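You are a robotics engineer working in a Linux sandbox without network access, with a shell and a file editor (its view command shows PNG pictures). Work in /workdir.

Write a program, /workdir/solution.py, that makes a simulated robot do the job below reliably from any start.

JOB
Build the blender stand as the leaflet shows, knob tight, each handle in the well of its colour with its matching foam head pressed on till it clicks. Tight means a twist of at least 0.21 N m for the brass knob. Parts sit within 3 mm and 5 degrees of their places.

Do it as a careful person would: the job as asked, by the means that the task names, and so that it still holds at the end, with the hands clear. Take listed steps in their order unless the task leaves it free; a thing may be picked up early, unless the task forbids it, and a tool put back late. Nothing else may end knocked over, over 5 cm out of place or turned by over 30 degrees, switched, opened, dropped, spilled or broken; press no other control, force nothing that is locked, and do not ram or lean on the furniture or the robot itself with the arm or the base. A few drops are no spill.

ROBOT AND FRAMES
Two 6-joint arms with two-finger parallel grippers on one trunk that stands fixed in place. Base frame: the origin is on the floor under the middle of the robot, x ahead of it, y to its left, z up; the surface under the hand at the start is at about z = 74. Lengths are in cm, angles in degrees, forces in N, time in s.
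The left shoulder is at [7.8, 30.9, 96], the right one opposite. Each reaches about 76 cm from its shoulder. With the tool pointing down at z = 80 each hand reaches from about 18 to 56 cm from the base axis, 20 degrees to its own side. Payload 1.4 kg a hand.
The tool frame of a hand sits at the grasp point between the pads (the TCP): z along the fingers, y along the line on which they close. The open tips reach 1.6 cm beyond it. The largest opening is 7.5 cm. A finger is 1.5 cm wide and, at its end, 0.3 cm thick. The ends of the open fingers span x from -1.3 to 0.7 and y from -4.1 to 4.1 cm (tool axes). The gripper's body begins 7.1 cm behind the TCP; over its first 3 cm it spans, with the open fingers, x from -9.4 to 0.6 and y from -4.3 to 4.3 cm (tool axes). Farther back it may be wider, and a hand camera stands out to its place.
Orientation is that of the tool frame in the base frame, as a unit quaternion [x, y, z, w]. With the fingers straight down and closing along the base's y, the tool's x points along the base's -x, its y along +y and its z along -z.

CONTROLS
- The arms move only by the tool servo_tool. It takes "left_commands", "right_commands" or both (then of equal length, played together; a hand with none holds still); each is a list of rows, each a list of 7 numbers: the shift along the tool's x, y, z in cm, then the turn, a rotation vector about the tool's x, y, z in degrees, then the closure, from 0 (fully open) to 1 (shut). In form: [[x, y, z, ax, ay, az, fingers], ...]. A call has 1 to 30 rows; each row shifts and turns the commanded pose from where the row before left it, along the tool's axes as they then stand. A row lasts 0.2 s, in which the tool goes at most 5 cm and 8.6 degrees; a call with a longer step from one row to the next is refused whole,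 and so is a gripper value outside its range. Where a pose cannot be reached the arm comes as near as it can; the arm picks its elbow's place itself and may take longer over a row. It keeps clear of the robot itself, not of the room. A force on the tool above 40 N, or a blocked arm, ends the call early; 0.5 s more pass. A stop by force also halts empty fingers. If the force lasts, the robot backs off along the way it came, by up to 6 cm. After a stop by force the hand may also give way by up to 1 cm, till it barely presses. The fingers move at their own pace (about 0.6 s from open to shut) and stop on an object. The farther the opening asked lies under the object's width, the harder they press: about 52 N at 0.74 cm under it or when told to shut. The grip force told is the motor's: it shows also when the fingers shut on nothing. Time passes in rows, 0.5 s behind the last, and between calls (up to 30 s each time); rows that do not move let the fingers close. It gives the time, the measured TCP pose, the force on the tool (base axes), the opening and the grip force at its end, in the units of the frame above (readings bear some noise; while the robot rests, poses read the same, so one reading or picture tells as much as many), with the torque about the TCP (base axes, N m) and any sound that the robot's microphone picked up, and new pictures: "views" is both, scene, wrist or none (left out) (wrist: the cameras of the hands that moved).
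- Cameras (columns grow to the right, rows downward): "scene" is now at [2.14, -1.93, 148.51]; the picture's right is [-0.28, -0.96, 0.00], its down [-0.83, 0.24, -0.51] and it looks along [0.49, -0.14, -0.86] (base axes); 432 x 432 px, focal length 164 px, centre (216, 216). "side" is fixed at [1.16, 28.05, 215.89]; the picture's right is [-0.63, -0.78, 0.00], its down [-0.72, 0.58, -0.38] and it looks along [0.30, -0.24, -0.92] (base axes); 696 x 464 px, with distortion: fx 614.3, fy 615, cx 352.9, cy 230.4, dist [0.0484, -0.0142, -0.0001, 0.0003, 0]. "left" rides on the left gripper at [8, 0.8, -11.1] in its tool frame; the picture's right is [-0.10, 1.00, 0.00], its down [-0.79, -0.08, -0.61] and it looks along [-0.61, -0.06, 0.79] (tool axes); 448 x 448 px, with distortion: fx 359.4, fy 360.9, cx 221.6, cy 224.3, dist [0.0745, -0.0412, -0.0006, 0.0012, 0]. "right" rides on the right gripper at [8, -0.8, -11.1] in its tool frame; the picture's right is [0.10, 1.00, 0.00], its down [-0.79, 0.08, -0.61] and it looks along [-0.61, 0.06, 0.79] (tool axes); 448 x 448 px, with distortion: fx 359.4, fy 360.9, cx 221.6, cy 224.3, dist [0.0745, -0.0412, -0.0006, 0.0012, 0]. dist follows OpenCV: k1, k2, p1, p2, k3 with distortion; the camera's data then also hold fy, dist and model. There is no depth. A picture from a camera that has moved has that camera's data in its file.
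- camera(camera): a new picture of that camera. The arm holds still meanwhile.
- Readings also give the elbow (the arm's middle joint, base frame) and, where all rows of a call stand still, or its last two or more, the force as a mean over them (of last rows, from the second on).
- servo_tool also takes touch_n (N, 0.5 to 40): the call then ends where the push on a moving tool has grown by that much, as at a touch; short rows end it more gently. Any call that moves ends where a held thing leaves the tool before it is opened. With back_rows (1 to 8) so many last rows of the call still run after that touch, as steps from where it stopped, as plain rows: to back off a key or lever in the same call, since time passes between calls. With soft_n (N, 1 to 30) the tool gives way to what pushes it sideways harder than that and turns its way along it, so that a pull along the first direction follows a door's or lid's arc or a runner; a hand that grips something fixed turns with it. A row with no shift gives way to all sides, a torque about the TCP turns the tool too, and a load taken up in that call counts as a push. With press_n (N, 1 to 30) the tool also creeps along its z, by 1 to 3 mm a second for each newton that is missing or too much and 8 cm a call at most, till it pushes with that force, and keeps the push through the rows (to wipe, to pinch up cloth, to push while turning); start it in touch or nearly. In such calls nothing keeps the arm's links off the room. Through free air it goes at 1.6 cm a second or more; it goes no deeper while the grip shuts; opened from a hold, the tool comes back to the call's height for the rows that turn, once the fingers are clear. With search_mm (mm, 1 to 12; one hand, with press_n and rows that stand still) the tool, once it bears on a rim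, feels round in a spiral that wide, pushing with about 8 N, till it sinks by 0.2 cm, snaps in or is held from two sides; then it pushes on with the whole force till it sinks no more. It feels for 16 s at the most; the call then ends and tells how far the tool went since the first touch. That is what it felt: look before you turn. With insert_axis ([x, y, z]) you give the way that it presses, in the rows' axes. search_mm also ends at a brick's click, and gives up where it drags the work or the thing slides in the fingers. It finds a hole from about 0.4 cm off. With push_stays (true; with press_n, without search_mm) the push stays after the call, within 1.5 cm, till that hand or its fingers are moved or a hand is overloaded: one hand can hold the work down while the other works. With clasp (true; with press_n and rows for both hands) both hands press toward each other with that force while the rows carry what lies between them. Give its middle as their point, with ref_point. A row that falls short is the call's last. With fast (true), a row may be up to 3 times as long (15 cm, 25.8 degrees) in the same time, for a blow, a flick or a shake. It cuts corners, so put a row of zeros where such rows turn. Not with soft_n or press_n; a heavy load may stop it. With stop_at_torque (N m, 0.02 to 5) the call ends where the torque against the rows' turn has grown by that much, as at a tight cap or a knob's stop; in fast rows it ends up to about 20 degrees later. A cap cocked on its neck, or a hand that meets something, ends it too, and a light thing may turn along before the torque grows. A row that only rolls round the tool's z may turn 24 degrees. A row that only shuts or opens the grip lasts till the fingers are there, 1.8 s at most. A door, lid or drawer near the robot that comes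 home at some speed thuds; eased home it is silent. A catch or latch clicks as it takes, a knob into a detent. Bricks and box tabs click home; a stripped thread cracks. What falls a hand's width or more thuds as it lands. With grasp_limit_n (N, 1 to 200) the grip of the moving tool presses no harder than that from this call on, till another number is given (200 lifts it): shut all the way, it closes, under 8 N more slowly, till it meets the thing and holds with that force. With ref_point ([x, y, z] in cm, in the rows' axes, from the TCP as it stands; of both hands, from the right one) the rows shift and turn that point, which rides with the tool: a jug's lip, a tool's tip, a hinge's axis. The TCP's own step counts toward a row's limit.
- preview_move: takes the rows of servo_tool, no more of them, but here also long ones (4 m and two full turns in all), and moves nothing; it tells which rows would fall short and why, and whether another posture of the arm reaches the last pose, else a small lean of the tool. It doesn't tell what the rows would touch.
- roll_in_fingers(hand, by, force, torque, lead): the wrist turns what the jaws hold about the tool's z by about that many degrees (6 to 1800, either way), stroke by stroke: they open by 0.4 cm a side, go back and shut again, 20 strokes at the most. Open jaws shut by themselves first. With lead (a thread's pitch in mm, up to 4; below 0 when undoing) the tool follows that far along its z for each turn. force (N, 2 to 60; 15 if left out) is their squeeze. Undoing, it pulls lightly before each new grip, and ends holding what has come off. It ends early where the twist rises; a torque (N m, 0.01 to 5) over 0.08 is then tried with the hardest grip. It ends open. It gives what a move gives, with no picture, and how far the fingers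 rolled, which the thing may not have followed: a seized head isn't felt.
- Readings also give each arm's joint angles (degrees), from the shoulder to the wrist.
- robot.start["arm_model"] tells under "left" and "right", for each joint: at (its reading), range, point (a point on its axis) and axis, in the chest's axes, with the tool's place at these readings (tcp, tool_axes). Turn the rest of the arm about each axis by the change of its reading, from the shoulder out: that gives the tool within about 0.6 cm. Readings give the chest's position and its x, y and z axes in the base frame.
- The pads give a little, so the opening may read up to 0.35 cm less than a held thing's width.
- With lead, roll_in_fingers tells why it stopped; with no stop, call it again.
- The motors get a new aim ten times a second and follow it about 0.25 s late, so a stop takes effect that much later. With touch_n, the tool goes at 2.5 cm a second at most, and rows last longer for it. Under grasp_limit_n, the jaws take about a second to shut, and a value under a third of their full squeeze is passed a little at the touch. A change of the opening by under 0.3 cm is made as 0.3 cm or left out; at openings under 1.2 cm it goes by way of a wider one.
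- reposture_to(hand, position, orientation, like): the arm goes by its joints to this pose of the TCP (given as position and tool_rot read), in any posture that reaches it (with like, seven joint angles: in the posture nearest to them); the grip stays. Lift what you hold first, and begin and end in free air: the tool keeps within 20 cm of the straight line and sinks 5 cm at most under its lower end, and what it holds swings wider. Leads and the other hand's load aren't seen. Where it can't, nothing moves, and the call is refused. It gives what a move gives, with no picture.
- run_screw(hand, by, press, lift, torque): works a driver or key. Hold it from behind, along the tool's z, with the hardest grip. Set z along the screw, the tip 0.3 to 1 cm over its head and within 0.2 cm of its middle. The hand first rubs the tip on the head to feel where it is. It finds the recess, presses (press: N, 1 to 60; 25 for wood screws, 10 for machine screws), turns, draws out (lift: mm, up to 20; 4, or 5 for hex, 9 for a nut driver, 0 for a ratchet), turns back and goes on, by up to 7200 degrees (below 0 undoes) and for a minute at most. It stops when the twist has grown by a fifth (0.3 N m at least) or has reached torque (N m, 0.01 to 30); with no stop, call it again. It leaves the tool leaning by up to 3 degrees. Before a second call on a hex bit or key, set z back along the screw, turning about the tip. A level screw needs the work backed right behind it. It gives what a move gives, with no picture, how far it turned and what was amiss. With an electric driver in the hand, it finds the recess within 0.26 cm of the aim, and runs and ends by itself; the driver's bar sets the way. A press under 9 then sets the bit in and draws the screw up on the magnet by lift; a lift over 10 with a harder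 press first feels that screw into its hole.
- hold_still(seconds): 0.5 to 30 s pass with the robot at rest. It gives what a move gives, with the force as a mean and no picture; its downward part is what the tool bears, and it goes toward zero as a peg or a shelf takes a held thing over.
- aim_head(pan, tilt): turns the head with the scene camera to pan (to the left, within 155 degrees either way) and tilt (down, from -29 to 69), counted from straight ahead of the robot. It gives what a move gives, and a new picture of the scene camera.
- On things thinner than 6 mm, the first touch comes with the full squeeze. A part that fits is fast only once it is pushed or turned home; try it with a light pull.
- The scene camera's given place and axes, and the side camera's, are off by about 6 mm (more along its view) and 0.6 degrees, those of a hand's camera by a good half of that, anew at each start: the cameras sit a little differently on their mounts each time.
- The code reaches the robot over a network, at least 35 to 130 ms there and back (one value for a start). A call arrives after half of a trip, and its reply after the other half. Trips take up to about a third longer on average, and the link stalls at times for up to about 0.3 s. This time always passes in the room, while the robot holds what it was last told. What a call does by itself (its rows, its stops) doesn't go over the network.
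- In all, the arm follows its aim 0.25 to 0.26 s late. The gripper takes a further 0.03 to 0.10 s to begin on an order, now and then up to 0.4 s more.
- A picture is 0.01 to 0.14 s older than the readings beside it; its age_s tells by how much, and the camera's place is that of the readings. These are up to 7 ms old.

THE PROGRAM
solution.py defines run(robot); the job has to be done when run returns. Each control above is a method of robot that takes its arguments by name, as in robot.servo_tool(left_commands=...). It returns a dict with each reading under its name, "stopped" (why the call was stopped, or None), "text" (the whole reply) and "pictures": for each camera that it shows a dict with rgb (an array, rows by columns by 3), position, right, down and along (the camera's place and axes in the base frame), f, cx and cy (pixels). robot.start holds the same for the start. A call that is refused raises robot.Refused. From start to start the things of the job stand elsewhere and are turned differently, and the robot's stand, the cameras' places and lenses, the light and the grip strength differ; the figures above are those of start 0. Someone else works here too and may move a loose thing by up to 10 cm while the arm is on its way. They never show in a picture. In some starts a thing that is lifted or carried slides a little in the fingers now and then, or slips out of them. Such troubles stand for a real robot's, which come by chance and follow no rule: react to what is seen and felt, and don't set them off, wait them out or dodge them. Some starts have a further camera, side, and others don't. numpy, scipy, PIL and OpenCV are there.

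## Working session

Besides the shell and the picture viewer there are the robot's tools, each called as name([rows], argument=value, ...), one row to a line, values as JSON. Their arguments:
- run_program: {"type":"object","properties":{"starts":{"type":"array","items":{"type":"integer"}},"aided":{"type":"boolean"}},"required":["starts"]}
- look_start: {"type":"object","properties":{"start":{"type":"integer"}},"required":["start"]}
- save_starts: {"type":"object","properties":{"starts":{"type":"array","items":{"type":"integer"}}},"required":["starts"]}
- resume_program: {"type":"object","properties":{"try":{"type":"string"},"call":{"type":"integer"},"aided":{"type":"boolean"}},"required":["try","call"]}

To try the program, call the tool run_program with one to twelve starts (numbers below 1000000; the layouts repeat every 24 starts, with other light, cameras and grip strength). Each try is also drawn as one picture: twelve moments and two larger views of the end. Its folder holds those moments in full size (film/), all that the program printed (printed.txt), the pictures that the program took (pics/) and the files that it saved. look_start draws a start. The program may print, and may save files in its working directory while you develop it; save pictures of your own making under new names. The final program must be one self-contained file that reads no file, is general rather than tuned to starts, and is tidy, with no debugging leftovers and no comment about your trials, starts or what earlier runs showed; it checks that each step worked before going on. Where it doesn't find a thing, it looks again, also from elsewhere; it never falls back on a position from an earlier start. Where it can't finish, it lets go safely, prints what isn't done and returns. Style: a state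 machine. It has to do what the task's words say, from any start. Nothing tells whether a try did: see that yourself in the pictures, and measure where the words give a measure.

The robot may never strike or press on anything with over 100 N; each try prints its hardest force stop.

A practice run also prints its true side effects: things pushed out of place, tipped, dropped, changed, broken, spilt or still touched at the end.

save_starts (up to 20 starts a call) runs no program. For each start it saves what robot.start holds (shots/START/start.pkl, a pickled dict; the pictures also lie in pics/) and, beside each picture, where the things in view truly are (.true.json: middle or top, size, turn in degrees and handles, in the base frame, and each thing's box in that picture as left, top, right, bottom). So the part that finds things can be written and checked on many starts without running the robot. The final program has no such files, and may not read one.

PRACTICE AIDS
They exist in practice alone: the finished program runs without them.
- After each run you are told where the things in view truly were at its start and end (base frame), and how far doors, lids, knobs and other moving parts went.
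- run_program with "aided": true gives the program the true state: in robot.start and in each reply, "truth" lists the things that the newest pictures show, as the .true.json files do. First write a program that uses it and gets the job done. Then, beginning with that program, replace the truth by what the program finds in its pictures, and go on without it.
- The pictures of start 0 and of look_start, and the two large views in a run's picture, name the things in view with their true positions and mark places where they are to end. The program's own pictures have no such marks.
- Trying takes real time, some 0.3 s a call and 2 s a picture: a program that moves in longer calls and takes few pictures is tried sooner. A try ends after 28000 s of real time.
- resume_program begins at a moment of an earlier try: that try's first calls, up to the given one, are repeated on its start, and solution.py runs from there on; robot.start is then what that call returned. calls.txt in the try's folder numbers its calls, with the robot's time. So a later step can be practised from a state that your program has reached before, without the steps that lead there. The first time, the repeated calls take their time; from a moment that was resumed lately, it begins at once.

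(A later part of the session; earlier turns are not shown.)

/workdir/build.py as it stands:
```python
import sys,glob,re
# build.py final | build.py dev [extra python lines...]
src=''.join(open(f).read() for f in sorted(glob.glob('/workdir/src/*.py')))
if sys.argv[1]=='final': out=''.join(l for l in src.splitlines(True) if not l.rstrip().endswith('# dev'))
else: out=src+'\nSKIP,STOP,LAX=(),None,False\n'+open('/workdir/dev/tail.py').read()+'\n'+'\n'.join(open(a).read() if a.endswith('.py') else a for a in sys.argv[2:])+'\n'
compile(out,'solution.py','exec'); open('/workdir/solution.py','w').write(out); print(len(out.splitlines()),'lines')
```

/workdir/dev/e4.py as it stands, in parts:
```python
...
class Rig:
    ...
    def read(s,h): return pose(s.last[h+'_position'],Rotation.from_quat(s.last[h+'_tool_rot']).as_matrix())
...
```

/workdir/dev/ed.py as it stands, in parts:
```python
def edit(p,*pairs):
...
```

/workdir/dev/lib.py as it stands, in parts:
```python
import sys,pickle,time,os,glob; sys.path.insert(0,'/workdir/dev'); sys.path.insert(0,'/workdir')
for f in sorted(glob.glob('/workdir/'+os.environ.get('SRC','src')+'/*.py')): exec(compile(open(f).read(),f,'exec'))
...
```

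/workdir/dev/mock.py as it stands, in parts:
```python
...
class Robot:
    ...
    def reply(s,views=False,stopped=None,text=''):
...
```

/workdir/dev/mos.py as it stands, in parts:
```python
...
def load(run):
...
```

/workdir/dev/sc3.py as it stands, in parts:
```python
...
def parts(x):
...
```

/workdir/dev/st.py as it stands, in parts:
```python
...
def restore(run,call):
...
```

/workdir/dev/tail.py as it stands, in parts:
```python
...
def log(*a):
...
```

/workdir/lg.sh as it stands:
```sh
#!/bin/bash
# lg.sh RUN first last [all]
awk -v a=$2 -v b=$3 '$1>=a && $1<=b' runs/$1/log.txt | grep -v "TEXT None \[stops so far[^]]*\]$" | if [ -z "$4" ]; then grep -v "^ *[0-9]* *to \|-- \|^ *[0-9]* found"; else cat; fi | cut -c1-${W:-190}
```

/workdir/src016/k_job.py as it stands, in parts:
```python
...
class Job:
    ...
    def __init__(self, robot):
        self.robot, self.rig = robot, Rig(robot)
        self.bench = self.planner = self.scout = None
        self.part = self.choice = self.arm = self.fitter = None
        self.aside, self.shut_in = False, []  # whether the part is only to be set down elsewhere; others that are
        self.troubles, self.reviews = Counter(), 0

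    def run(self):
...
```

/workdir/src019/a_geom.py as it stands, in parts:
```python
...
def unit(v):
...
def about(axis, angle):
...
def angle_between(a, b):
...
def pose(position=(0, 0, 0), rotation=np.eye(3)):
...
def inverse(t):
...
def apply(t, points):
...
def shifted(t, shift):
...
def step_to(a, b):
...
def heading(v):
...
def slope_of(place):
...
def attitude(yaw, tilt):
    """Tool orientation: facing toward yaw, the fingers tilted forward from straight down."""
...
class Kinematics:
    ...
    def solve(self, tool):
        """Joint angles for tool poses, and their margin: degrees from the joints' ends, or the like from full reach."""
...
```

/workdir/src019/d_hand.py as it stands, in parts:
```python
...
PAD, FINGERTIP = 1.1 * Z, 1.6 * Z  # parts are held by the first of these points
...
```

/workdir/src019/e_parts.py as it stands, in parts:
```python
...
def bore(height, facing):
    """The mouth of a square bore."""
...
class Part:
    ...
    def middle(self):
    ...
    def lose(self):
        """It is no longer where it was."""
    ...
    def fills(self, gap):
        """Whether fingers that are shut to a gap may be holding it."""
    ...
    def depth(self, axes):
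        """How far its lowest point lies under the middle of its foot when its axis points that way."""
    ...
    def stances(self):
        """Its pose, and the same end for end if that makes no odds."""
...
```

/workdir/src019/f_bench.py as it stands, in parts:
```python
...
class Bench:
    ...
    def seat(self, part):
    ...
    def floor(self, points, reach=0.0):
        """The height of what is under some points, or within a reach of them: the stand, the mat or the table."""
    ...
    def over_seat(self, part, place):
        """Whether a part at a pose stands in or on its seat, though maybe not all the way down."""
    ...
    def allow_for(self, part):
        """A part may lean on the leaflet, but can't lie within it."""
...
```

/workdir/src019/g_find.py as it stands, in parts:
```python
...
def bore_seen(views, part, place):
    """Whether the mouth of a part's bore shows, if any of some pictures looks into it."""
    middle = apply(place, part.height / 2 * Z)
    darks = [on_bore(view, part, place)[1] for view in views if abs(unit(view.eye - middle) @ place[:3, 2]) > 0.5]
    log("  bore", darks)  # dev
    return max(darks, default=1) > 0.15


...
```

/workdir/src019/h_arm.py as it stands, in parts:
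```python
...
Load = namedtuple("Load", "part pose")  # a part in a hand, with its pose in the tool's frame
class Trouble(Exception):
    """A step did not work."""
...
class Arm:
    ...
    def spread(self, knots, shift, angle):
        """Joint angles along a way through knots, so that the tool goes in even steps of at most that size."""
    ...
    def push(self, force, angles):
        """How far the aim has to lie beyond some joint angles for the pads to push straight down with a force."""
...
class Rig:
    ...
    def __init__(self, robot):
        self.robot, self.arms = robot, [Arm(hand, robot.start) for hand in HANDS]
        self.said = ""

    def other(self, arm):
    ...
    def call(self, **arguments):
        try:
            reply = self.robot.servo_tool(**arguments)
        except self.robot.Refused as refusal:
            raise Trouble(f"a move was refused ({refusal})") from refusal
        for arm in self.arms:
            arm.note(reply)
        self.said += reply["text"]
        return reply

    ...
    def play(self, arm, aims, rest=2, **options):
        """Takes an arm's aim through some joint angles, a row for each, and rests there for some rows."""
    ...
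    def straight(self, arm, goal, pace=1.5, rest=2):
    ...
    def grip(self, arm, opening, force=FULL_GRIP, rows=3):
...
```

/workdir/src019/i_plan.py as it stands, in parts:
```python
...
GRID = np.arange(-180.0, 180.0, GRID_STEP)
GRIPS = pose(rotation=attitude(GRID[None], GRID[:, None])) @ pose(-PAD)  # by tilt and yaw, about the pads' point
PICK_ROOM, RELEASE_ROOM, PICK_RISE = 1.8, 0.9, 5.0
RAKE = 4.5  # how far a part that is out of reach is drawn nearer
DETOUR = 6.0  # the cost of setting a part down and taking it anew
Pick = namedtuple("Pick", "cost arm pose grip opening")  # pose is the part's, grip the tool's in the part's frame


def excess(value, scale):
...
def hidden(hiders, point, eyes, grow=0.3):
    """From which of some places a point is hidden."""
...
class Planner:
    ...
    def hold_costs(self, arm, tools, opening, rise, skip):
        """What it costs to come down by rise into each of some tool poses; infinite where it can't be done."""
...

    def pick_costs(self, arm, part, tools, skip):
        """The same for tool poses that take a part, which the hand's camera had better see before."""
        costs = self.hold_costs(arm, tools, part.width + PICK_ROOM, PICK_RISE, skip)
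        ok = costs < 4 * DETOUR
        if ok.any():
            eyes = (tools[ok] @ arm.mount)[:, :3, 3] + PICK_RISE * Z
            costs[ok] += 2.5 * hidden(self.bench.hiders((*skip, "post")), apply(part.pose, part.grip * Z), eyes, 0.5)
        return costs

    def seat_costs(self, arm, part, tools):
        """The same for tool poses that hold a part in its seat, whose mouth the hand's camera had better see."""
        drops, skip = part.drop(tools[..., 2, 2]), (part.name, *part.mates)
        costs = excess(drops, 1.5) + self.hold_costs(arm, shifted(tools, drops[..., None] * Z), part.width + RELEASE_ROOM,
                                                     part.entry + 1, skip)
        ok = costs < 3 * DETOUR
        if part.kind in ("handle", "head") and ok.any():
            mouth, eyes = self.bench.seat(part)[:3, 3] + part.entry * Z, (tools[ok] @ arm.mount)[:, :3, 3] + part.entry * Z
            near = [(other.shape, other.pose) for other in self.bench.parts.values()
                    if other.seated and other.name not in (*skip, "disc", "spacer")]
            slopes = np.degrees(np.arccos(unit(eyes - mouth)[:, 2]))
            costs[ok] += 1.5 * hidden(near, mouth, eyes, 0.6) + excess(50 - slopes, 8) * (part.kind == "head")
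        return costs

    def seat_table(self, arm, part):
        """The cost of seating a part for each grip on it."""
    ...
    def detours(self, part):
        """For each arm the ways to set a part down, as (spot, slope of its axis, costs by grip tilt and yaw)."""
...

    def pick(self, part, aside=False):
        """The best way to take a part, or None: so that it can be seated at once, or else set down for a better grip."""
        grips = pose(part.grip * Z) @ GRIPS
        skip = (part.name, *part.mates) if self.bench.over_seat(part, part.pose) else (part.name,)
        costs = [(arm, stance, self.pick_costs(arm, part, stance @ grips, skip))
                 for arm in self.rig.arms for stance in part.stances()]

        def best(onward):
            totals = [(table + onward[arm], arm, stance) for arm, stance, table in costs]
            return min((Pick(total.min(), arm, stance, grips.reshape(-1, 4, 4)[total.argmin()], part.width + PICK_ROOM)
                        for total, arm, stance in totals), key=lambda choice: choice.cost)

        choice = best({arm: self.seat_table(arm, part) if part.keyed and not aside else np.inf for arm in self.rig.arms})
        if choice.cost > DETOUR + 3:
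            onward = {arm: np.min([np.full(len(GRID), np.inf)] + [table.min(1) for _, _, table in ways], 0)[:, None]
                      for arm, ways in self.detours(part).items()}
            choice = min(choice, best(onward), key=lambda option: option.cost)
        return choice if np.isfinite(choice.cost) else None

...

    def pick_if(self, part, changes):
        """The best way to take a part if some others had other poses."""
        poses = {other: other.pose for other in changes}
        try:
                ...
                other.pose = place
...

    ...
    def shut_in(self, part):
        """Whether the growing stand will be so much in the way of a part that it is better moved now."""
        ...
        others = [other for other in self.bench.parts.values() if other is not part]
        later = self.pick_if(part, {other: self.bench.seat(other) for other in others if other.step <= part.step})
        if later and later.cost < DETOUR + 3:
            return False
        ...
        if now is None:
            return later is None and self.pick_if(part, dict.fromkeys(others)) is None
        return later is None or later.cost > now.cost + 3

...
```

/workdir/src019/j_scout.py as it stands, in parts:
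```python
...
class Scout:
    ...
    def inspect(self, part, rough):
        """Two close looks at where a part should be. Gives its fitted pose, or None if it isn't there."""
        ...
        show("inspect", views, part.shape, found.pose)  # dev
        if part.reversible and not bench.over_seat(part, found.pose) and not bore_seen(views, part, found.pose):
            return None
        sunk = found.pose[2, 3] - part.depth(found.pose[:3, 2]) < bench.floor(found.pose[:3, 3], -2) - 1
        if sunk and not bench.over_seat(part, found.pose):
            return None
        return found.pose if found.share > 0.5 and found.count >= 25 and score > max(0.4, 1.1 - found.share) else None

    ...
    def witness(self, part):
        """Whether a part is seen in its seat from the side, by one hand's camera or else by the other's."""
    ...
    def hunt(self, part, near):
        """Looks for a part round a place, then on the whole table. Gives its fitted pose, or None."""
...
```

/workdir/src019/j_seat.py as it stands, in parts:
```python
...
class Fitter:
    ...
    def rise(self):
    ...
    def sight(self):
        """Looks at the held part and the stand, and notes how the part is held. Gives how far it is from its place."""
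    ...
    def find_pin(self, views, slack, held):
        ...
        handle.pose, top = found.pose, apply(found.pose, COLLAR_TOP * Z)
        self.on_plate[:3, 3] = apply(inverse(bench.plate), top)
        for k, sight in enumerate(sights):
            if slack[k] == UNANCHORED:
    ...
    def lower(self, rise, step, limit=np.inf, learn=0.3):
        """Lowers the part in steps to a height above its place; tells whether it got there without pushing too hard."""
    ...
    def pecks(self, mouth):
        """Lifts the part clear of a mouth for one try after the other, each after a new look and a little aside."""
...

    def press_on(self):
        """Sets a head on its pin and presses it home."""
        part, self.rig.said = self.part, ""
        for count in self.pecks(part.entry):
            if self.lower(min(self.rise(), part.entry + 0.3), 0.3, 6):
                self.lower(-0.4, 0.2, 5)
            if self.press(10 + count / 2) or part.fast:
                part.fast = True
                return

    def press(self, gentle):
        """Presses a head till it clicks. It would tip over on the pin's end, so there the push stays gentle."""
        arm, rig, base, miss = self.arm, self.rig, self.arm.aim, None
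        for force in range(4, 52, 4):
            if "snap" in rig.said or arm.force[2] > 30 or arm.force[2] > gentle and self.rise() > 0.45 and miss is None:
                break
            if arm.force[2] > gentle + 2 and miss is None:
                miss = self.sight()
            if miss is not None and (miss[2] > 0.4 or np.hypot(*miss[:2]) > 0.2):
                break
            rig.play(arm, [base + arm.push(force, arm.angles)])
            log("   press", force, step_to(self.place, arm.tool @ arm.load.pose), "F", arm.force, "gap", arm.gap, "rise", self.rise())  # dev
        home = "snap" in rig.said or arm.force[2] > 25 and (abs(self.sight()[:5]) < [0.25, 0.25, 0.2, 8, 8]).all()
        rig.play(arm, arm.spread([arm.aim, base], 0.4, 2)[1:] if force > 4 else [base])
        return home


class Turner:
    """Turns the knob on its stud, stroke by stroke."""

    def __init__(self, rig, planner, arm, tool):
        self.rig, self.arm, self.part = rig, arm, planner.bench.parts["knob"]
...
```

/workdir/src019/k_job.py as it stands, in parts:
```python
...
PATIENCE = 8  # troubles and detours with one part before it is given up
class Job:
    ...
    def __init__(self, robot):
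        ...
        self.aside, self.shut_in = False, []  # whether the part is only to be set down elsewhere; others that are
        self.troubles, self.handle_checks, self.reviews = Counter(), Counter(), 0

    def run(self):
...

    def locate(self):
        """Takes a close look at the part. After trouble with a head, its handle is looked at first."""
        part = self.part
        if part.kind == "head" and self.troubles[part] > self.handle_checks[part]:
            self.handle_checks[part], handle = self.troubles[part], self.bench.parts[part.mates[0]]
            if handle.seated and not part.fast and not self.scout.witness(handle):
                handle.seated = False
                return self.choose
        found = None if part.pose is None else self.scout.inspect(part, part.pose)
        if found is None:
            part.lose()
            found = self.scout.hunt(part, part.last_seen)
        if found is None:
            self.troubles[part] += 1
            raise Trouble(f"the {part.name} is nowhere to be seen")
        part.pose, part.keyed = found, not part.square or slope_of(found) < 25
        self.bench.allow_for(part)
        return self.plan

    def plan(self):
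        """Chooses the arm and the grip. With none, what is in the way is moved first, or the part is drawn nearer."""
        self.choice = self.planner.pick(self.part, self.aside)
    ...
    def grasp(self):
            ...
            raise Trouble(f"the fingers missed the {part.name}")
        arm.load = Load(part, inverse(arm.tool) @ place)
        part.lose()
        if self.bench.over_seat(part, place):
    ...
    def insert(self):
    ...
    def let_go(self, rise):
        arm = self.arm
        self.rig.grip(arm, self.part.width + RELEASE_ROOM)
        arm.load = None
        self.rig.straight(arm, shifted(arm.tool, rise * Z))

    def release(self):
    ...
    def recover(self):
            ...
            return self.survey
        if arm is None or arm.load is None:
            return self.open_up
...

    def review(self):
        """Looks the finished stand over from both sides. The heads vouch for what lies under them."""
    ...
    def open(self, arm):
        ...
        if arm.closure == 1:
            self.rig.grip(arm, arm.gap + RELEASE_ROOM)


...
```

View /workdir/v/show.png

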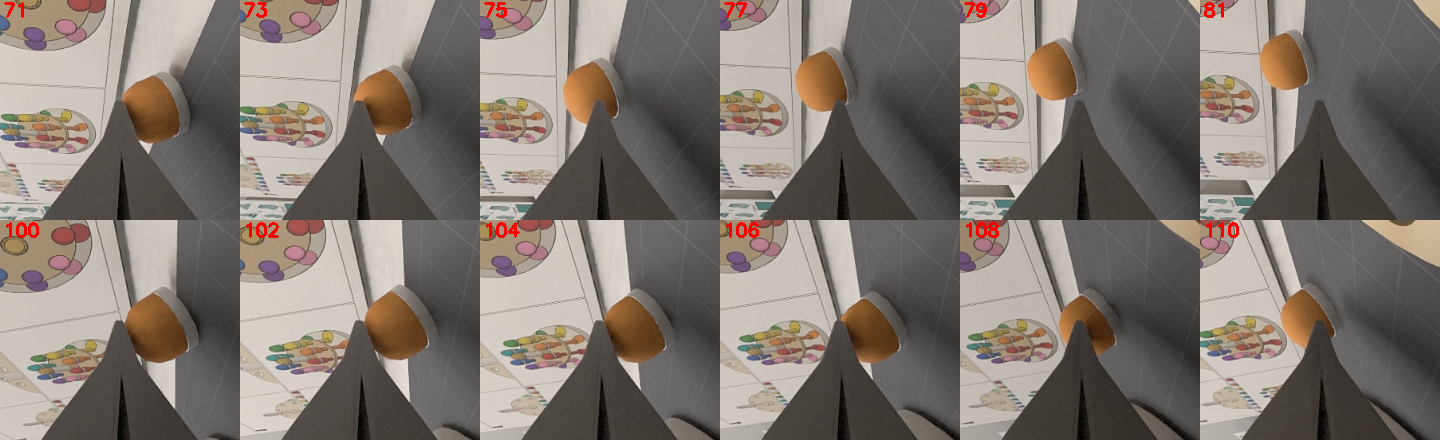

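```bash
cd /workdir && cat dev/ed.py && cat > /tmp/e1.py <<'E'
import sys; sys.path.insert(0,'/workdir/dev')
from ed import edit
edit('h_arm', '''        self.said = ""
''', '''        self.head = None  # the foam head that is being worked on, to which a snap or a pop belongs
''', '''        self.said += reply["text"]
''', '''        snap, pop = reply["text"].rfind("snap"), reply["text"].rfind("pop")
        if self.head is not None and snap != pop:
            self.head.fast = snap > pop
''')
edit('j_seat', ('    def press_on(self):', 'class Turner:'), '''    def press_on(self):
        """Sets a head on its pin and presses it home."""
        arm, part = self.arm, self.part
        for count in self.pecks(part.entry):
            if self.lower(min(self.rise(), part.entry + 0.3), 0.3, 6):
                self.lower(-0.4, 0.2, 5)
            unloaded = arm.aim
            try:
                self.press(10 + count / 2)
                if count > 2 and not part.fast and arm.force[2] > 25:
                    part.fast = (abs(self.sight()[:5]) < [0.25, 0.25, 0.15, 6, 6]).all()
            finally:
                self.rig.play(arm, arm.spread([arm.aim, unloaded], 0.4, 2))
            if part.fast:
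                return

    def press(self, gentle):
        """Presses a head till it clicks. It would tip over on the pin's end, so there the push stays gentle."""
        arm, base, miss = self.arm, self.arm.aim, None
        for force in range(4, 52, 4):
            if self.part.fast or arm.force[2] > 30 or arm.force[2] > gentle and self.rise() > 0.45 and miss is None:
                return
            if arm.force[2] > gentle + 2 and miss is None:
                miss = self.sight()
                if miss[2] > 0.4 or np.hypot(*miss[:2]) > 0.2:
                    return
            self.rig.play(arm, [base + arm.push(force, arm.angles)])
            log("   press", force, step_to(self.place, arm.tool @ arm.load.pose), "F", arm.force, "gap", arm.gap, "rise", self.rise())  # dev


''', '''        self.on_plate[:3, 3] = apply(inverse(bench.plate), top)
''', '''        self.on_plate[:3, 3] = np.minimum(apply(inverse(bench.plate), top), [np.inf, np.inf, self.part.seat[2] + 0.2])
''')
edit('g_find', '''    """Whether the mouth of a part's bore shows, if any of some pictures looks into it."""''', '''    """Whether some pictures show the mouth of a part's bore."""''',
 'max(darks, default=1) > 0.15', 'max(darks, default=0) > 0.15')
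edit('j_scout', '''        if part.reversible and not bench.over_seat(part, found.pose) and not bore_seen(views, part, found.pose):
            return None
        sunk = found.pose[2, 3] - part.depth(found.pose[:3, 2]) < bench.floor(found.pose[:3, 3], -2) - 1
        if sunk and not bench.over_seat(part, found.pose):
            return None
''', '''        doubtful = part.reversible and found.share + score < 1.55 and not bore_seen(views, part, found.pose)
        sunk = found.pose[2, 3] - part.depth(found.pose[:3, 2]) < bench.floor(found.pose[:3, 3], -2) - 1
        if (doubtful or sunk) and not bench.over_seat(part, found.pose):
            return None
''')
edit('i_plan', '''Pick = namedtuple("Pick", "cost arm pose grip opening")  # pose is the part's, grip the tool's in the part's frame
''', '''# pose is the part's; grip and turn lie in its frame: the tool's pose, and its own once the fingers have shut
Pick = namedtuple("Pick", "cost arm pose grip turn opening")
''', '''    def pick_costs(self, arm, part, tools, skip):
        """The same for tool poses that take a part, which the hand's camera had better see before."""
        costs = self.hold_costs(arm, tools, part.width + PICK_ROOM, PICK_RISE, skip)
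''', '''    def pick_costs(self, arm, part, tools, opening):
        """The same for tool poses that take a part, which the hand's camera had better see before."""
        skip = (part.name, *part.mates) if self.bench.over_seat(part, part.pose) else (part.name,)
        costs = self.hold_costs(arm, tools, opening, PICK_RISE, skip)
''', '''            slopes = np.degrees(np.arccos(unit(eyes - mouth)[:, 2]))
            costs[ok] += 1.5 * hidden(near, mouth, eyes, 0.6) + excess(50 - slopes, 8) * (part.kind == "head")
''', '''            slopes, tilts = np.degrees(np.arccos([unit(eyes - mouth)[:, 2], -tools[ok][:, 2, 2].clip(-1, 1)]))
            costs[ok] += 1.5 * hidden(near, mouth, eyes, 0.6)
            costs[ok] += (excess(50 - slopes, 8) + excess(tilts - 42, 5)) * (part.kind == "head")
''', ('    def pick(self, part, aside=False):', '    def pick_if('), '''    def takes(self, part):
        """The ways to take a part, each with tables of grips and costs. Shutting fingers turn a lying tube their way."""
        skews = (0, -20, 20, -40, 40) if part.reversible and slope_of(part.pose) > 60 else (0,)
        for arm, stance, skew in itertools.product(self.rig.arms, part.stances(), skews):
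            turn = inverse(stance) @ pose(part.middle, about(Z, skew)) @ pose(-part.middle) @ stance
            grips = turn @ pose(part.grip * Z) @ GRIPS
            opening = abs(about(Z, skew)[0, :2]) @ [part.width, part.height] + PICK_ROOM
            costs = self.pick_costs(arm, part, stance @ grips, opening) + abs(skew) / 5
            yield Pick(costs, arm, stance, grips, turn, opening)

    def pick(self, part, aside=False):
        """The best way to take a part, or None: so that it can be seated at once, or else set down for a better grip."""
        takes = list(self.takes(part))

        def best(onward):
            totals, take = min(((take.cost + onward[take.arm], take) for take in takes), key=lambda pair: pair[0].min())
            return take._replace(cost=totals.min(), grip=take.grip.reshape(-1, 4, 4)[totals.argmin()])

        choice = best({arm: self.seat_table(arm, part) if part.keyed and not aside else np.inf for arm in self.rig.arms})
        if choice.cost > DETOUR + 3:
            onward = {arm: np.min([np.full(len(GRID), np.inf)] + [table.min(1) for _, _, table in ways], 0)[:, None]
                      for arm, ways in self.detours(part).items()}
            choice = min(choice, best(onward), key=lambda option: option.cost)
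        return choice if np.isfinite(choice.cost) else None

    def rake(self, part):
        """The best way to lay the side of a finger on a part, its tip well behind the top, and draw it nearer, or None."""
        options, top = [], np.r_[part.middle[:2], part.pose[2, 3] + part.depth(-part.pose[:3, 2])]
        for arm in self.rig.arms:
            outward = arm.outward(top)
            yaws, tilts, rolls, beyond = (a.ravel() for a in np.meshgrid(
                heading(outward) + np.arange(-30, 31, 10), np.arange(30, 71, 2.5), (-90, 90), (1.0, 1.3, 1.6)))
            tips = top + beyond[:, None] * (about(Z, yaws) @ X)
            tools = pose(tips, attitude(yaws, tilts) @ about(Z, rolls)) @ pose(-FINGERTIP)
            costs = 10 * (1.6 - beyond) + sum(
                self.hold_costs(arm, shifted(tools, -back * outward - 0.5 * Z), 0, PICK_RISE, (part.name,))
                for back in (0, RAKE / 2, RAKE))
            options.append(Pick(costs.min(), arm, part.pose, inverse(part.pose) @ tools[costs.argmin()], pose(), 0))
        choice = min(options, key=lambda option: option.cost)
        return choice if np.isfinite(choice.cost) else None

''', '''        later = self.pick_if(part, {other: self.bench.seat(other) for other in others if other.step <= part.step})
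''', '''        stand = {other: self.bench.seat(other) for other in others if other.step <= part.step}
        later = self.pick_if(part, stand)
''', '''self.pick_if(part, dict.fromkeys(others)) is None''', '''self.pick_if(part, {**dict.fromkeys(others), **stand}) is None''')
edit('k_job', '''        self.troubles, self.handle_checks, self.reviews = Counter(), Counter(), 0
''', '''        self.troubles, self.reviews = Counter(), 0
''', ('    def locate(self):', '    def plan(self):'), '''    def locate(self):
        """Takes a close look at the part. After trouble with a head, its bare handle is looked at too."""
        part, bench = self.part, self.bench
        self.rig.head = part if part.kind == "head" else None
        found = None if part.pose is None else self.scout.inspect(part, part.pose)
        if found is None:
            part.lose()
            found = self.scout.hunt(part, part.last_seen)
        if found is None:
            self.troubles[part] += 1
            raise Trouble(f"the {part.name} is nowhere to be seen")
        part.pose, part.keyed = found, not part.square or slope_of(found) < 25
        bench.allow_for(part)
        if part.kind == "head" and self.troubles[part] and not bench.over_seat(part, found):
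            handle = bench.parts[part.mates[0]]
            if handle.seated and not self.scout.witness(handle):
                handle.seated = False
                return self.choose
        return self.plan

''', '''        arm.load = Load(part, inverse(arm.tool) @ place)
''', '''        arm.load = Load(part, inverse(arm.tool) @ place @ self.choice.turn)
''', '''        arm = self.arm
        self.rig.grip(arm, self.part.width + RELEASE_ROOM)
        arm.load = None
        self.rig.straight(arm, shifted(arm.tool, rise * Z))
''', '''        self.open(self.arm)
        self.rig.straight(self.arm, shifted(self.arm.tool, rise * Z))
''', ('        if arm is None or arm.load is None:', '    def review(self):'), '''        if arm is None:
            return self.choose
        self.fitter, low = None, arm.tool
        if arm.load is not None and part.fills(arm.gap) and not part.fast:
            self.rig.straight(arm, shifted(low, max(part.entry + 2 - fitter.rise() if fitter else 0, 1) * Z))
            if not part.fast:
                self.aside = self.aside or self.troubles[part] % 2 == 0 or self.troubles[part] >= PATIENCE
                return self.carry if self.aside else self.heft
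            self.rig.straight(arm, low)
        if arm.load is not None and part.fast:
            part.pose = self.bench.seat(part) if part.kind == "head" else arm.tool @ arm.load.pose
            self.let_go(3)
            return self.check if part.kind == "head" else self.choose
        if arm.load is not None:
            part.last_seen = apply(arm.tool, PAD)
        self.open(arm)
        return self.choose

''', '''            self.rig.grip(arm, arm.gap + RELEASE_ROOM)
''', '''            self.rig.grip(arm, max(arm.gap, self.part.width) + RELEASE_ROOM)
''')
E
python /tmp/e1.py && grep -n "said\|open_up\|handle_checks" src/*.py; grep -n "def spread" -A12 src/h_arm.py | head -3; grep -n "^def turn\|^def about" -A6 src/a_geom.py
```

```text
def edit(p,*pairs):
    p='/workdir/src/'+p; s=open(p).read()
    for a,b in zip(pairs[::2],pairs[1::2]):
        if isinstance(a,tuple):
            assert s.count(a[0])==1,(p,s.count(a[0]),a); i=s.index(a[0]); j=s.index(a[1],i+1) if a[1] else len(s); s=s[:i]+b+s[j:]
        else:
            assert s.count(a)==1,(p,s.count(a),a); s=s.replace(a,b)
    open(p,'w').write(s)
102:    def spread(self, knots, shift, angle):
103-        """Joint angles along a way through knots, so that the tool goes in even steps of at most that size."""
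104-        shares = np.linspace(0, len(knots) - 1, 8 * len(knots) + 24)
27:def turn(vector):
28-    """Rotation matrices for rotation vectors in degrees."""
29-    v = np.radians(np.asarray(vector, float))
30-    angle = np.linalg.norm(v, axis=-1)[..., None, None]
31-    x, y, z = np.moveaxis(unit(v), -1, 0)
32-    k = np.stack([0 * x, -z, y, z, 0 * x, -x, -y, x, 0 * x], -1).reshape(v.shape[:-1] + (3, 3))
33-    return np.eye(3) + np.sin(angle) * k + (1 - np.cos(angle)) * (k @ k)
--
36:def about(axis, angle):
37-    return turn(np.asarray(angle, float)[..., None] * axis)
38-
39-
40:def turn_of(matrix):
41-    return np.degrees(Rotation.from_matrix(matrix).as_rotvec())
42-
43-
44-def angle_between(a, b):
45-    return math.degrees(math.atan2(np.linalg.norm(np.cross(a, b)), np.dot(a, b)))
46-Traceback (most recent call last):
  File "/tmp/e1.py", line 3, in <module>
    edit('h_arm', '''        self.said = ""
    ~~~~^^^^^^^^^^^^^^^^^^^^^^^^^^^^^^^^^^^
    ''', '''        self.head = None  # the foam head that is being worked on, to which a snap or a pop belongs
    ^^^^^^^^^^^^^^^^^^^^^^^^^^^^^^^^^^^^^^^^^^^^^^^^^^^^^^^^^^^^^^^^^^^^^^^^^^^^^^^^^^^^^^^^^^^^^^^^^^^^^^^^^^^
    ...<3 lines>...
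                self.head.fast = snap > pop
                ^^^^^^^^^^^^^^^^^^^^^^^^^^^
    ''')
    ^^^^
  File "/workdir/dev/ed.py", line 2, in edit
    p='/workdir/src/'+p; s=open(p).read()
                           ~~~~^^^
FileNotFoundError: [Errno 2] No such file or directory: '/workdir/src/h_arm'
```

```bash
cd /workdir && python - <<'E'
s=open('/tmp/e1.py').read()
import re
s=re.sub(r"edit\('(\w+)',",r"edit('\1.py',",s)
s=s.replace('grip and turn lie in its frame','grip and aligned lie in its frame').replace('pose grip turn opening','pose grip aligned opening').replace('            turn = inverse(stance)','            aligned = inverse(stance)').replace('grips = turn @','grips = aligned @').replace('grips, turn, opening','grips, aligned, opening').replace('self.choice.turn','self.choice.aligned')
open('/tmp/e1.py','w').write(s)
E
python /tmp/e1.py && grep -n "said\|open_up\|handle_checks" src/*.py; cd dev; python t40.py; python - <<'E'
from st import *
rig,b,P=restore('019_start64',55); p=b.parts['orange head']
c=P.rake(p); T=c.pose@c.grip; print(c.cost,c.arm.hand,c.arm.kinematics.solve(T),angle_between(T[:3,2],-Z),apply(T,FINGERTIP)-p.middle)
print([p.name for p in b.parts.values() if P.shut_in(p)])
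rig,b,P=restore('019_start62',55); t0=time.time()
print([p.name for p in b.parts.values() if P.shut_in(p)],time.time()-t0)
E
```

```text
mat [[-21.6 -34. ]
 [ 12.8  34. ]] leaflet [69.44 -4.19 74.  ] 29.2423212545308 -2.607378657668921 to leaflet 2.900485210611098 in mat -2.2486402690366702 [0.99 0.06 0.13]
survey now None alone ('left', np.float64(19.0), 'tilt', 53, 'yaw', -40, array([65.93,  2.56, 75.86])) later None rake ('left', np.float64(6.4), 'tilt', 45, 'yaw', -35, array([67.47,  1.38, 77.75])) blocker <lib.Part object at 0x7ffbc774ec40>
 teal ('left', np.float64(12.3), 'tilt', 50, 'yaw', 10, array([65.53,  8.88, 81.6 ])) ('left', np.float64(3.2), 'tilt', 50, 'yaw', 10, array([65.53,  8.88, 81.6 ]))
to leaflet 2.7809361025439294
inspected now None alone ('left', np.float64(21.5), 'tilt', 43, 'yaw', -22, array([65.83,  2.25, 75.86])) later None rake ('left', np.float64(7.1), 'tilt', 42, 'yaw', -35, array([67.55,  1.64, 77.35])) blocker <lib.Part object at 0x7ffbc774ec40>
 teal ('left', np.float64(12.3), 'tilt', 50, 'yaw', 10, array([65.53,  8.88, 81.6 ])) ('left', np.float64(3.2), 'tilt', 50, 'yaw', 10, array([65.53,  8.88, 81.6 ]))
11.291418792433973 right (array([19.92, 83.66, 41.  , -4.41,  7.06, 94.1 ]), np.float64(4.002885908340244)) 59.99999999999999 [1.57 0.33 1.15]
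['orange head']
[] 5.897018671035767
```

```bash
cd /workdir && python build.py dev 'STOP="knob"'
```

```text
2550 lines
```

run_program(starts=[62,64])

```text
start 62: the program ran to its end; ended at 572 s after 330 calls; force stops 0; side effects: none; picture: runs/021_start62/film.png
truly, at the start (base frame, cm): thick spacer middle [41.7, 20.6, 76.5], turned -33.0 degrees; holed disc middle [56.8, -22.4, 76.0], turned -74.0 degrees; slim sleeve middle [66.2, 2.8, 75.1], turned -76.0 degrees; red blender handle middle [52.4, 25.9, 79.0], turned -9.0 degrees; orange blender handle middle [30.8, 19.4, 79.0], turned -72.0 degrees; yellow blender handle middle [35.1, 6.9, 79.0], turned -48.0 degrees; green blender handle middle [41.4, 29.8, 79.0], turned 27.0 degrees; teal blender handle middle [64.9, 10.0, 78.2], turned -55.0 degrees; blue blender handle middle [47.1, 12.5, 79.0], turned 64.0 degrees; purple blender handle middle [47.4, 27.3, 79.0], turned 139.0 degrees; pink blender handle middle [51.5, 19.8, 79.0], turned 66.0 degrees; brass knob middle [53.4, 14.1, 75.8], turned -158.0 degrees; red foam head middle [33.3, -5.9, 75.9], turned -96.0 degrees; orange foam head middle [50.9, -36.7, 75.7], turned 178.0 degrees; yellow foam head middle [55.5, -35.6, 75.9], turned 136.0 degrees; green foam head middle [36.2, -19.3, 75.9], turned -176.0 degrees
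truly, at the end (base frame, cm): thick spacer middle [51.0, -1.9, 78.3], turned -90.0 degrees; holed disc middle [51.0, -2.0, 81.2], turned -90.0 degrees; slim sleeve middle [51.0, -2.0, 84.4], turned -180.0 degrees; red blender handle middle [52.4, 25.9, 79.0], turned -9.0 degrees; orange blender handle middle [30.8, 19.4, 79.0], turned -72.0 degrees; yellow blender handle middle [35.1, 6.9, 79.0], turned -48.0 degrees; green blender handle middle [41.4, 29.8, 79.0], turned 27.0 degrees; teal blender handle middle [38.6, 11.8, 77.0], turned 53.0 degrees; blue blender handle middle [47.1, 12.5, 79.0], turned 64.0 degrees; purple blender handle middle [47.4, 27.3, 79.0], turned 139.0 degrees; pink blender handle middle [51.5, 19.8, 79.0], turned 66.0 degrees; brass knob middle [53.4, 14.1, 75.8], turned -158.0 degrees; red foam head middle [33.3, -5.9, 75.9], turned -96.0 degrees; orange foam head middle [50.9, -36.7, 75.7], turned 177.0 degrees; yellow foam head middle [55.5, -35.6, 75.9], turned 136.0 degrees; green foam head middle [36.2, -19.3, 75.9], turned -176.0 degrees

start 64: the program ran to its end; ended at 483 s after 276 calls; force stops 0; side effects: none; picture: runs/021_start64/film.png
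truly, at the start (base frame, cm): thick spacer middle [40.3, 24.5, 76.5], turned -46.0 degrees; holed disc middle [68.0, -20.4, 76.0], turned -80.0 degrees; slim sleeve middle [73.1, 23.3, 76.8], turned -176.0 degrees; red blender handle middle [75.0, 32.3, 78.2], turned 166.0 degrees; orange blender handle middle [41.6, 12.4, 79.0], turned 102.0 degrees; yellow blender handle middle [62.6, 21.5, 79.0], turned 26.0 degrees; green blender handle middle [45.2, 1.7, 79.0], turned 69.0 degrees; teal blender handle middle [70.3, 32.1, 79.0], turned 117.0 degrees; blue blender handle middle [44.2, 17.5, 79.0], turned 171.0 degrees; purple blender handle middle [50.8, 31.4, 79.0], turned 7.0 degrees; pink blender handle middle [59.9, 36.0, 79.0], turned 155.0 degrees; brass knob middle [68.0, 23.0, 75.8], turned -90.0 degrees; red foam head middle [40.4, 2.1, 75.9], turned 81.0 degrees; orange foam head middle [73.9, -4.0, 75.9], turned 92.0 degrees; yellow foam head middle [51.7, -5.4, 75.9], turned -126.0 degrees; green foam head middle [50.1, -11.6, 75.9], turned -38.0 degrees
truly, at the end (base frame, cm): holed disc middle [61.1, 8.1, 81.2], turned -90.0 degrees; slim sleeve middle [61.0, 8.0, 84.4], turned 179.0 degrees; red blender handle middle [75.0, 32.3, 78.2], turned 166.0 degrees; orange blender handle middle [41.6, 12.4, 79.0], turned 102.0 degrees; yellow blender handle middle [62.6, 21.5, 79.0], turned 26.0 degrees; green blender handle middle [45.2, 1.7, 79.0], turned 69.0 degrees; teal blender handle middle [70.3, 32.1, 79.0], turned 117.0 degrees; blue blender handle middle [44.2, 17.5, 79.0], turned 171.0 degrees; purple blender handle middle [50.8, 31.4, 79.0], turned 7.0 degrees; pink blender handle middle [59.9, 36.0, 79.0], turned 155.0 degrees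; brass knob middle [68.0, 23.0, 75.8], turned -90.0 degrees; red foam head middle [40.4, 2.1, 75.9], turned 81.0 degrees; orange foam head middle [43.1, -11.9, 75.9], turned 97.0 degrees; yellow foam head middle [51.7, -5.4, 75.9], turned -126.0 degrees; green foam head middle [50.1, -11.6, 75.9], turned -38.0 degrees; teal foam head middle [47.8, -16.8, 75.9], turned 3.0 degrees
```

```bash
cd /workdir && python dev/sum.py 021_start62 021_start64 | cut -c1-220; W=170 ./lg.sh 021_start62 159 330 | grep -v "TEXT\|sight\|observer" | head -60;  W=170 ./lg.sh 021_start64 58 112 | grep -v TEXT
```

```text
== 021_start62

  59 spacer        l c3.4 t35 hv0.1 ms0.0 hd0.1/.76 put t36 s.83 s.83 ck0.02/.00
 112 disc          r c0.2 t30 hv0.1 ms0.1 hd0.0/.92 put t30 s.88 s.86 ck0.07/.92
 167 teal handle   l c12.7 t45 hv0.3 ms0.1 hd0.3/.91 ASIDE t48
 194 sleeve        l c24.0 t45 hv0.0 ms0.1 hd0.3/.93 ASIDE t39
 230 sleeve        l c15.3 t11 hv0.1 ms0.0 hd0.1/.00 ASIDE t21
 259 sleeve        r c7.7 t31 hv0.1 ms0.0 hd0.0/.98 ASIDE t55
 289 sleeve        r c0.0 t30 hv0.2 ms0.1 hd0.1/.97 put t30 s.94 s.91 ck0.07/.97
 330 cpu 66.32 sim 572.20

== 021_start64

  58 orange head   r c10.8 t60 hv0.6
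  77 orange head   r c8.8 t55 hv0.4
  96 orange head   r c14.2 t55 hv0.1 ms0.6 hd0.2/.85 ASIDE t51
 125 spacer        l c0.6 t40 hv0.2 ms0.0 hd0.1/.60 put t41 s.85 s.88 ck0.03/.00
 181 disc          r c3.2 t55 hv0.2 ms0.1 hd0.2/.95 put t55 s.92 s.95 ck0.13/.97
 233 sleeve        l c2.6 t50 hv0.1 ms0.0 hd0.1/.89 put t51 s.96 s.00 ck0.12/.90
 276 cpu 52.89 sim 483.20

 163 inspect sleeve [69.09 2.39 75.02] slope 89.62 yaw -81.58 share 0.90 69 like 0.87 [89.62 89.77 19.83] [1.77 1.77 0.72]
 167 inspect teal handle [66.09 9.17 74.00] slope 0.01 yaw -0.00 share 0.89 120 like 0.62 [0.01 0.01 0.01 39.41 110.55] [1.51 1.51 1.51 1.13 0.87]
 167 pick left cost 12.69 angles [-23.12 63.61 53.08 21.90 -19.47 -20.70] tilt 45.00
 170 hover [0.31 0.05 -0.15] share 0.79 61
 177 grasp: miss [-0.08 0.03 -0.03 0.13 -0.05 -0.11] gap 2.44 of 2.50 force [-2.21 1.09 3.02] moved [-0.04 0.01 0.04 -0.02 -0.14 -0.08] sag [-0.01 0.34 -0.64 0.32 -0.16 -
 179 held [-0.32 -0.03 -0.03 -0.17 2.57 -0.75] share 0.91 102 gap 2.44
 179 put False [37.86 14.79 74.80] slope 0.00 angles [-25.76 6.30 151.44 -25.40 -0.59 -0.47] tilt 47.67
 194 inspect sleeve [65.40 1.58 75.00] slope 89.86 yaw -77.93 share 0.93 64 like 0.82 [89.86 89.59 20.60 89.56 89.64] [1.75 1.74 0.85 1.74 1.74]
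 194 pick left cost 24.01 angles [-23.31 76.97 40.82 17.20 4.69 0.95] tilt 45.20
 197 hover [-0.01 0.04 0.01] share 0.83 58
 203 grasp: miss [0.06 0.07 0.03 -0.16 0.06 -0.02] gap 2.02 of 2.20 force [4.92 -1.86 3.14] moved [-0.09 -0.01 0.11 0.16 -0.68 0.11] sag [0.03 0.34 -0.56 0.02 0.02 -0.27]
 205 held [-0.04 -0.00 -0.27 1.02 0.75 0.05] share 0.93 39 gap 2.02
 205 put False [34.55 27.08 74.90] slope 5.00 angles [18.98 44.75 108.92 49.56 32.03 -48.61] tilt 38.83
 220 inspect sleeve [33.18 25.73 75.58] slope 89.38 yaw -0.84 share 0.41 37 like 0.29 [9.96 14.14 17.75 54.96 89.38] [0.32 0.47 0.46 0.63 0.70]
 220   bore []
 226 seek 0.84 [30.13 27.66 75.88] 91.43
 230 inspect sleeve [30.09 27.55 75.87] slope 89.57 yaw 73.63 share 0.99 108 like 0.90 [89.58 89.57 11.57] [1.89 1.89 0.74]
 230 pick left cost 15.31 angles [-6.53 17.29 138.26 14.18 -2.46 -4.39] tilt 10.55
 233 hover [0.04 -0.01 -0.06] share 0.97 60
 239 grasp: miss [0.04 0.01 -0.01 -0.01 -0.02 -0.11] gap 2.00 of 2.20 force [1.74 -0.84 0.72] moved [0.18 0.05 0.06 0.11 -0.00 -0.26] sag [0.01 -0.13 0.04 -0.03 0.00 -0.3
 241 held [0.09 -0.02 -0.01 0.67 -0.95 0.18] share 1.00 35 gap 2.00
 241 put False [33.50 -16.49 76.58] slope 100.00 angles [-56.12 57.80 66.35 39.18 12.84 36.19] tilt 20.93
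 259 inspect sleeve [33.42 -12.65 75.98] slope 89.52 yaw -4.98 share 0.99 98 like 0.93 [87.04 89.52 10.42] [1.77 1.92 0.66]
 259 pick right cost 7.73 angles [44.49 55.96 84.57 65.34 17.02 -37.47] tilt 30.63
 262 hover [0.04 0.08 0.10] share 1.00 57
 268 grasp: miss [0.03 0.02 -0.04 0.01 0.01 0.00] gap 2.05 of 2.20 force [0.22 1.96 2.73] moved [0.06 0.02 0.04 -0.08 0.03 0.09] sag [0.02 0.12 -0.30 0.15 0.07 0.06]
 270 held [-0.01 0.04 0.02 -0.08 0.18 -0.08] share 0.98 44 gap 2.05
 270 put False [38.55 -3.37 74.90] slope 5.00 angles [39.01 29.75 142.87 -47.68 -0.78 -0.61] tilt 55.07
 289 inspect sleeve [39.10 -2.99 74.85] slope 0.02 yaw -8.07 share 0.91 78 like 0.88 [0.02 0.02 0.02] [1.79 1.79 1.79]
 289 pick right cost 0.04 angles [40.18 31.01 115.74 3.53 4.12 7.16] tilt 29.98
 292 hover [0.04 -0.20 0.08] share 0.96 86
 298 grasp: miss [0.02 -0.01 0.07 0.16 0.05 -0.08] gap 2.09 of 2.20 force [-1.22 -0.11 3.08] moved [-0.02 -0.00 0.01 0.04 -0.04 0.03] sag [0.04 0.24 -0.19 -0.17 0.01 -0.0
 300 held [-0.08 0.04 -0.04 0.69 1.03 -0.00] share 0.97 67 gap 2.07
 300 put True [51.94 -2.67 82.40] slope 0.00 angles [30.24 43.34 74.61 31.77 -3.49 -8.00] tilt 30.45
 330 check sleeve [0.01 0.04 0.07] slope 0.26 yaw -1.71 share 0.97 108 sz 0.01 [0.10 0.10]
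 330 cpu 66.32 sim 572.20
  58 inspect orange head [73.50 -3.21 74.82] slope 0.00 yaw -0.00 share 0.88 105 like 0.94 [0.00 0.00 0.00] [1.82 1.80 1.81]
  58 pick right cost 10.80 angles [19.80 82.38 43.59 -5.72 7.05 94.10] tilt 60.00
  61 hover [-0.06 0.64 0.30] share 0.91 77
  66   rake -0.30 miss [0.03 0.06 0.10] F [-8.33 -3.41 4.42]
  67   rake 0 miss [0.03 -0.04 0.04] F [-5.42 -2.05 3.98]
  68   rake 0.20 miss [0.06 0.06 0.03] F [-8.09 -3.07 4.06]
  69   rake 0.40 miss [0.01 0.04 -0.03] F [-7.03 -2.73 4.14]
  70   rake 0.60 miss [0.01 0.07 0.05] F [-11.00 -4.32 5.15]
  71   raked [-4.26 -1.70 -0.28] F [9.20 4.30 -4.40]
  77 inspect orange head [71.99 -3.57 74.80] slope 0.00 yaw 0.00 share 0.92 110 like 0.92 [7.11 0.00 0.00] [0.38 1.84 1.84]
  77 pick right cost 8.80 angles [19.81 78.19 47.86 -0.80 6.53 94.60] tilt 55.00
  80 hover [-0.10 0.43 0.31] share 0.92 77
  85   rake -0.30 miss [0.05 0.01 0.03] F [-10.60 -3.82 4.55]
  86   rake 0 miss [0.05 0.06 0.19] F [-2.84 -1.25 3.60]
  87   rake 0.20 miss [0.02 0.00 0.07] F [-7.66 -3.26 4.16]
  88   rake 0.40 miss [0.09 0.04 0.14] F [-3.32 -1.58 2.75]
  89   rake 0.60 miss [0.04 0.06 0.09] F [-5.80 -2.39 3.51]
  90   raked [-4.18 -1.74 -0.23] F [9.00 3.20 -4.60]
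  96 inspect orange head [70.45 -4.17 74.80] slope 0.00 yaw 0.00 share 0.84 97 like 0.89 [11.91 0.00 0.00 0.00 0.00 113.51 130.68] [0.41 1.71 1.72 1.70 1.70 1.15 1.21]
  96 pick right cost 14.19 angles [22.23 76.30 47.24 1.48 1.82 1.28] tilt 55.00
  99 hover [-0.14 0.02 -0.02] share 0.80 70
 105 grasp: miss [0.59 0.00 0.14 0.01 0.42 -0.07] gap 2.58 of 2.79 force [-12.57 -5.61 9.75] moved [-0.01 -0.01 0.00 0.04 0.03 -0.02] sag [0.04 0.38 -0.66 0.26 0.10 -0.07
 107 held [-0.05 -0.06 -0.16 -0.28 0.31 0.24] share 0.85 40 gap 2.58
 107 put False [42.79 -11.42 74.93] slope 5.00 angles [27.37 29.41 140.98 -41.15 1.73 1.65] tilt 50.78
```

```bash
cd /workdir && W=170 ./lg.sh 021_start62 179 220 all | grep -v "TEXT" | head -60; python dev/pic.py 021_start62 179 192 205 218 220 224
```

```text
 179 held [-0.32 -0.03 -0.03 -0.17 2.57 -0.75] share 0.91 102 gap 2.44
 179 -- carry teal handle
 179 put False [37.86 14.79 74.80] slope 0.00 angles [-25.76 6.30 151.44 -25.40 -0.59 -0.47] tilt 47.67
 180 -- set_down teal handle
 181    to 3.42 [-0.01 0.08 -0.09 0.15 0.39 -0.05] F [-0.24 -1.16 2.87] T [0.05 0.06 0.03] rise 3.35
 182    to 2.86 [-0.02 0.01 0.02 0.14 0.30 -0.13] F [-0.13 -0.16 3.24] T [0.02 0.11 0.06] rise 2.91
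 183    to 2.31 [-0.03 -0.05 0.01 0.17 0.28 -0.23] F [0.01 0.24 3.06] T [0.08 0.08 0.01] rise 2.34
 184    to 1.75 [0.38 0.13 0.27 0.25 -0.54 -0.06] F [-1.72 -0.54 7.00] T [0.08 0.14 0.06] rise 2.13
 185    to 1.20 [1.17 0.12 0.78 0.47 -2.27 -0.26] F [-1.99 0.21 7.76] T [0.06 0.12 0.01] rise 2.10
 186    to 1.83 [0.24 0.13 0.23 0.34 -0.69 -0.15] F [-0.08 -0.92 -4.27] T [-0.04 -0.14 0.04] rise 2.06
 187    to 1.56 [0.64 0.10 0.41 0.43 -1.24 -0.23] F [-2.27 0.94 5.84] T [0.10 0.10 0.02] rise 2.06
 188    to 1.29 [0.95 0.14 0.59 0.47 -1.85 -0.26] F [-1.05 0.18 6.92] T [0.05 0.11 0.11] rise 1.99
 190 -- choose teal handle
 190 -- locate sleeve
 194 inspect sleeve [65.40 1.58 75.00] slope 89.86 yaw -77.93 share 0.93 64 like 0.82 [89.86 89.59 20.60 89.56 89.64] [1.75 1.74 0.85 1.74 1.74]
 194 -- plan sleeve
 194 -- approach sleeve
 194 pick left cost 24.01 angles [-23.31 76.97 40.82 17.20 4.69 0.95] tilt 45.20
 197 hover [-0.01 0.04 0.01] share 0.83 58
 197 -- descend sleeve
 201 -- grasp sleeve
 203 grasp: miss [0.06 0.07 0.03 -0.16 0.06 -0.02] gap 2.02 of 2.20 force [4.92 -1.86 3.14] moved [-0.09 -0.01 0.11 0.16 -0.68 0.11] sag [0.03 0.34 -0.56 0.02 0.02 -0.27]
 204 -- heft sleeve
 205 held [-0.04 -0.00 -0.27 1.02 0.75 0.05] share 0.93 39 gap 2.02
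 205 -- carry sleeve
 205 put False [34.55 27.08 74.90] slope 5.00 angles [18.98 44.75 108.92 49.56 32.03 -48.61] tilt 38.83
 207 -- set_down sleeve
 208    to 3.40 [0.07 -0.01 -0.07 0.30 -0.35 0.04] F [-0.61 0.16 2.31] T [0.04 0.06 -0.08] rise 3.34
 209    to 2.85 [0.09 -0.02 -0.01 0.19 -0.42 0.11] F [-0.32 0.27 2.72] T [0.03 0.14 -0.07] rise 2.86
 210    to 2.30 [0.04 -0.01 0.03 0.30 -0.25 0.07] F [-0.50 0.56 2.92] T [0.06 0.08 -0.05] rise 2.36
 211    to 1.75 [-0.14 -0.01 0.51 0.24 1.02 0.42] F [-2.60 3.27 9.03] T [0.21 -0.04 0.03] rise 2.40
 212    to 1.20 [-0.55 -0.09 1.02 0.09 2.63 0.89] F [-1.49 4.18 11.28] T [0.17 -0.12 0.04] rise 2.37
 213    to 2.07 [-0.15 -0.27 0.39 -0.42 0.95 0.58] F [0.78 0.65 -2.35] T [-0.06 0.02 0.03] rise 2.44
 214    to 1.78 [-0.20 -0.17 0.50 -0.13 1.64 0.72] F [-1.87 0.52 7.74] T [0.10 -0.09 0.05] rise 2.38
 216 -- choose sleeve
 216 -- locate sleeve
 220 inspect sleeve [33.18 25.73 75.58] slope 89.38 yaw -0.84 share 0.41 37 like 0.29 [9.96 14.14 17.75 54.96 89.38] [0.32 0.47 0.46 0.63 0.70]
 220   bore []
```

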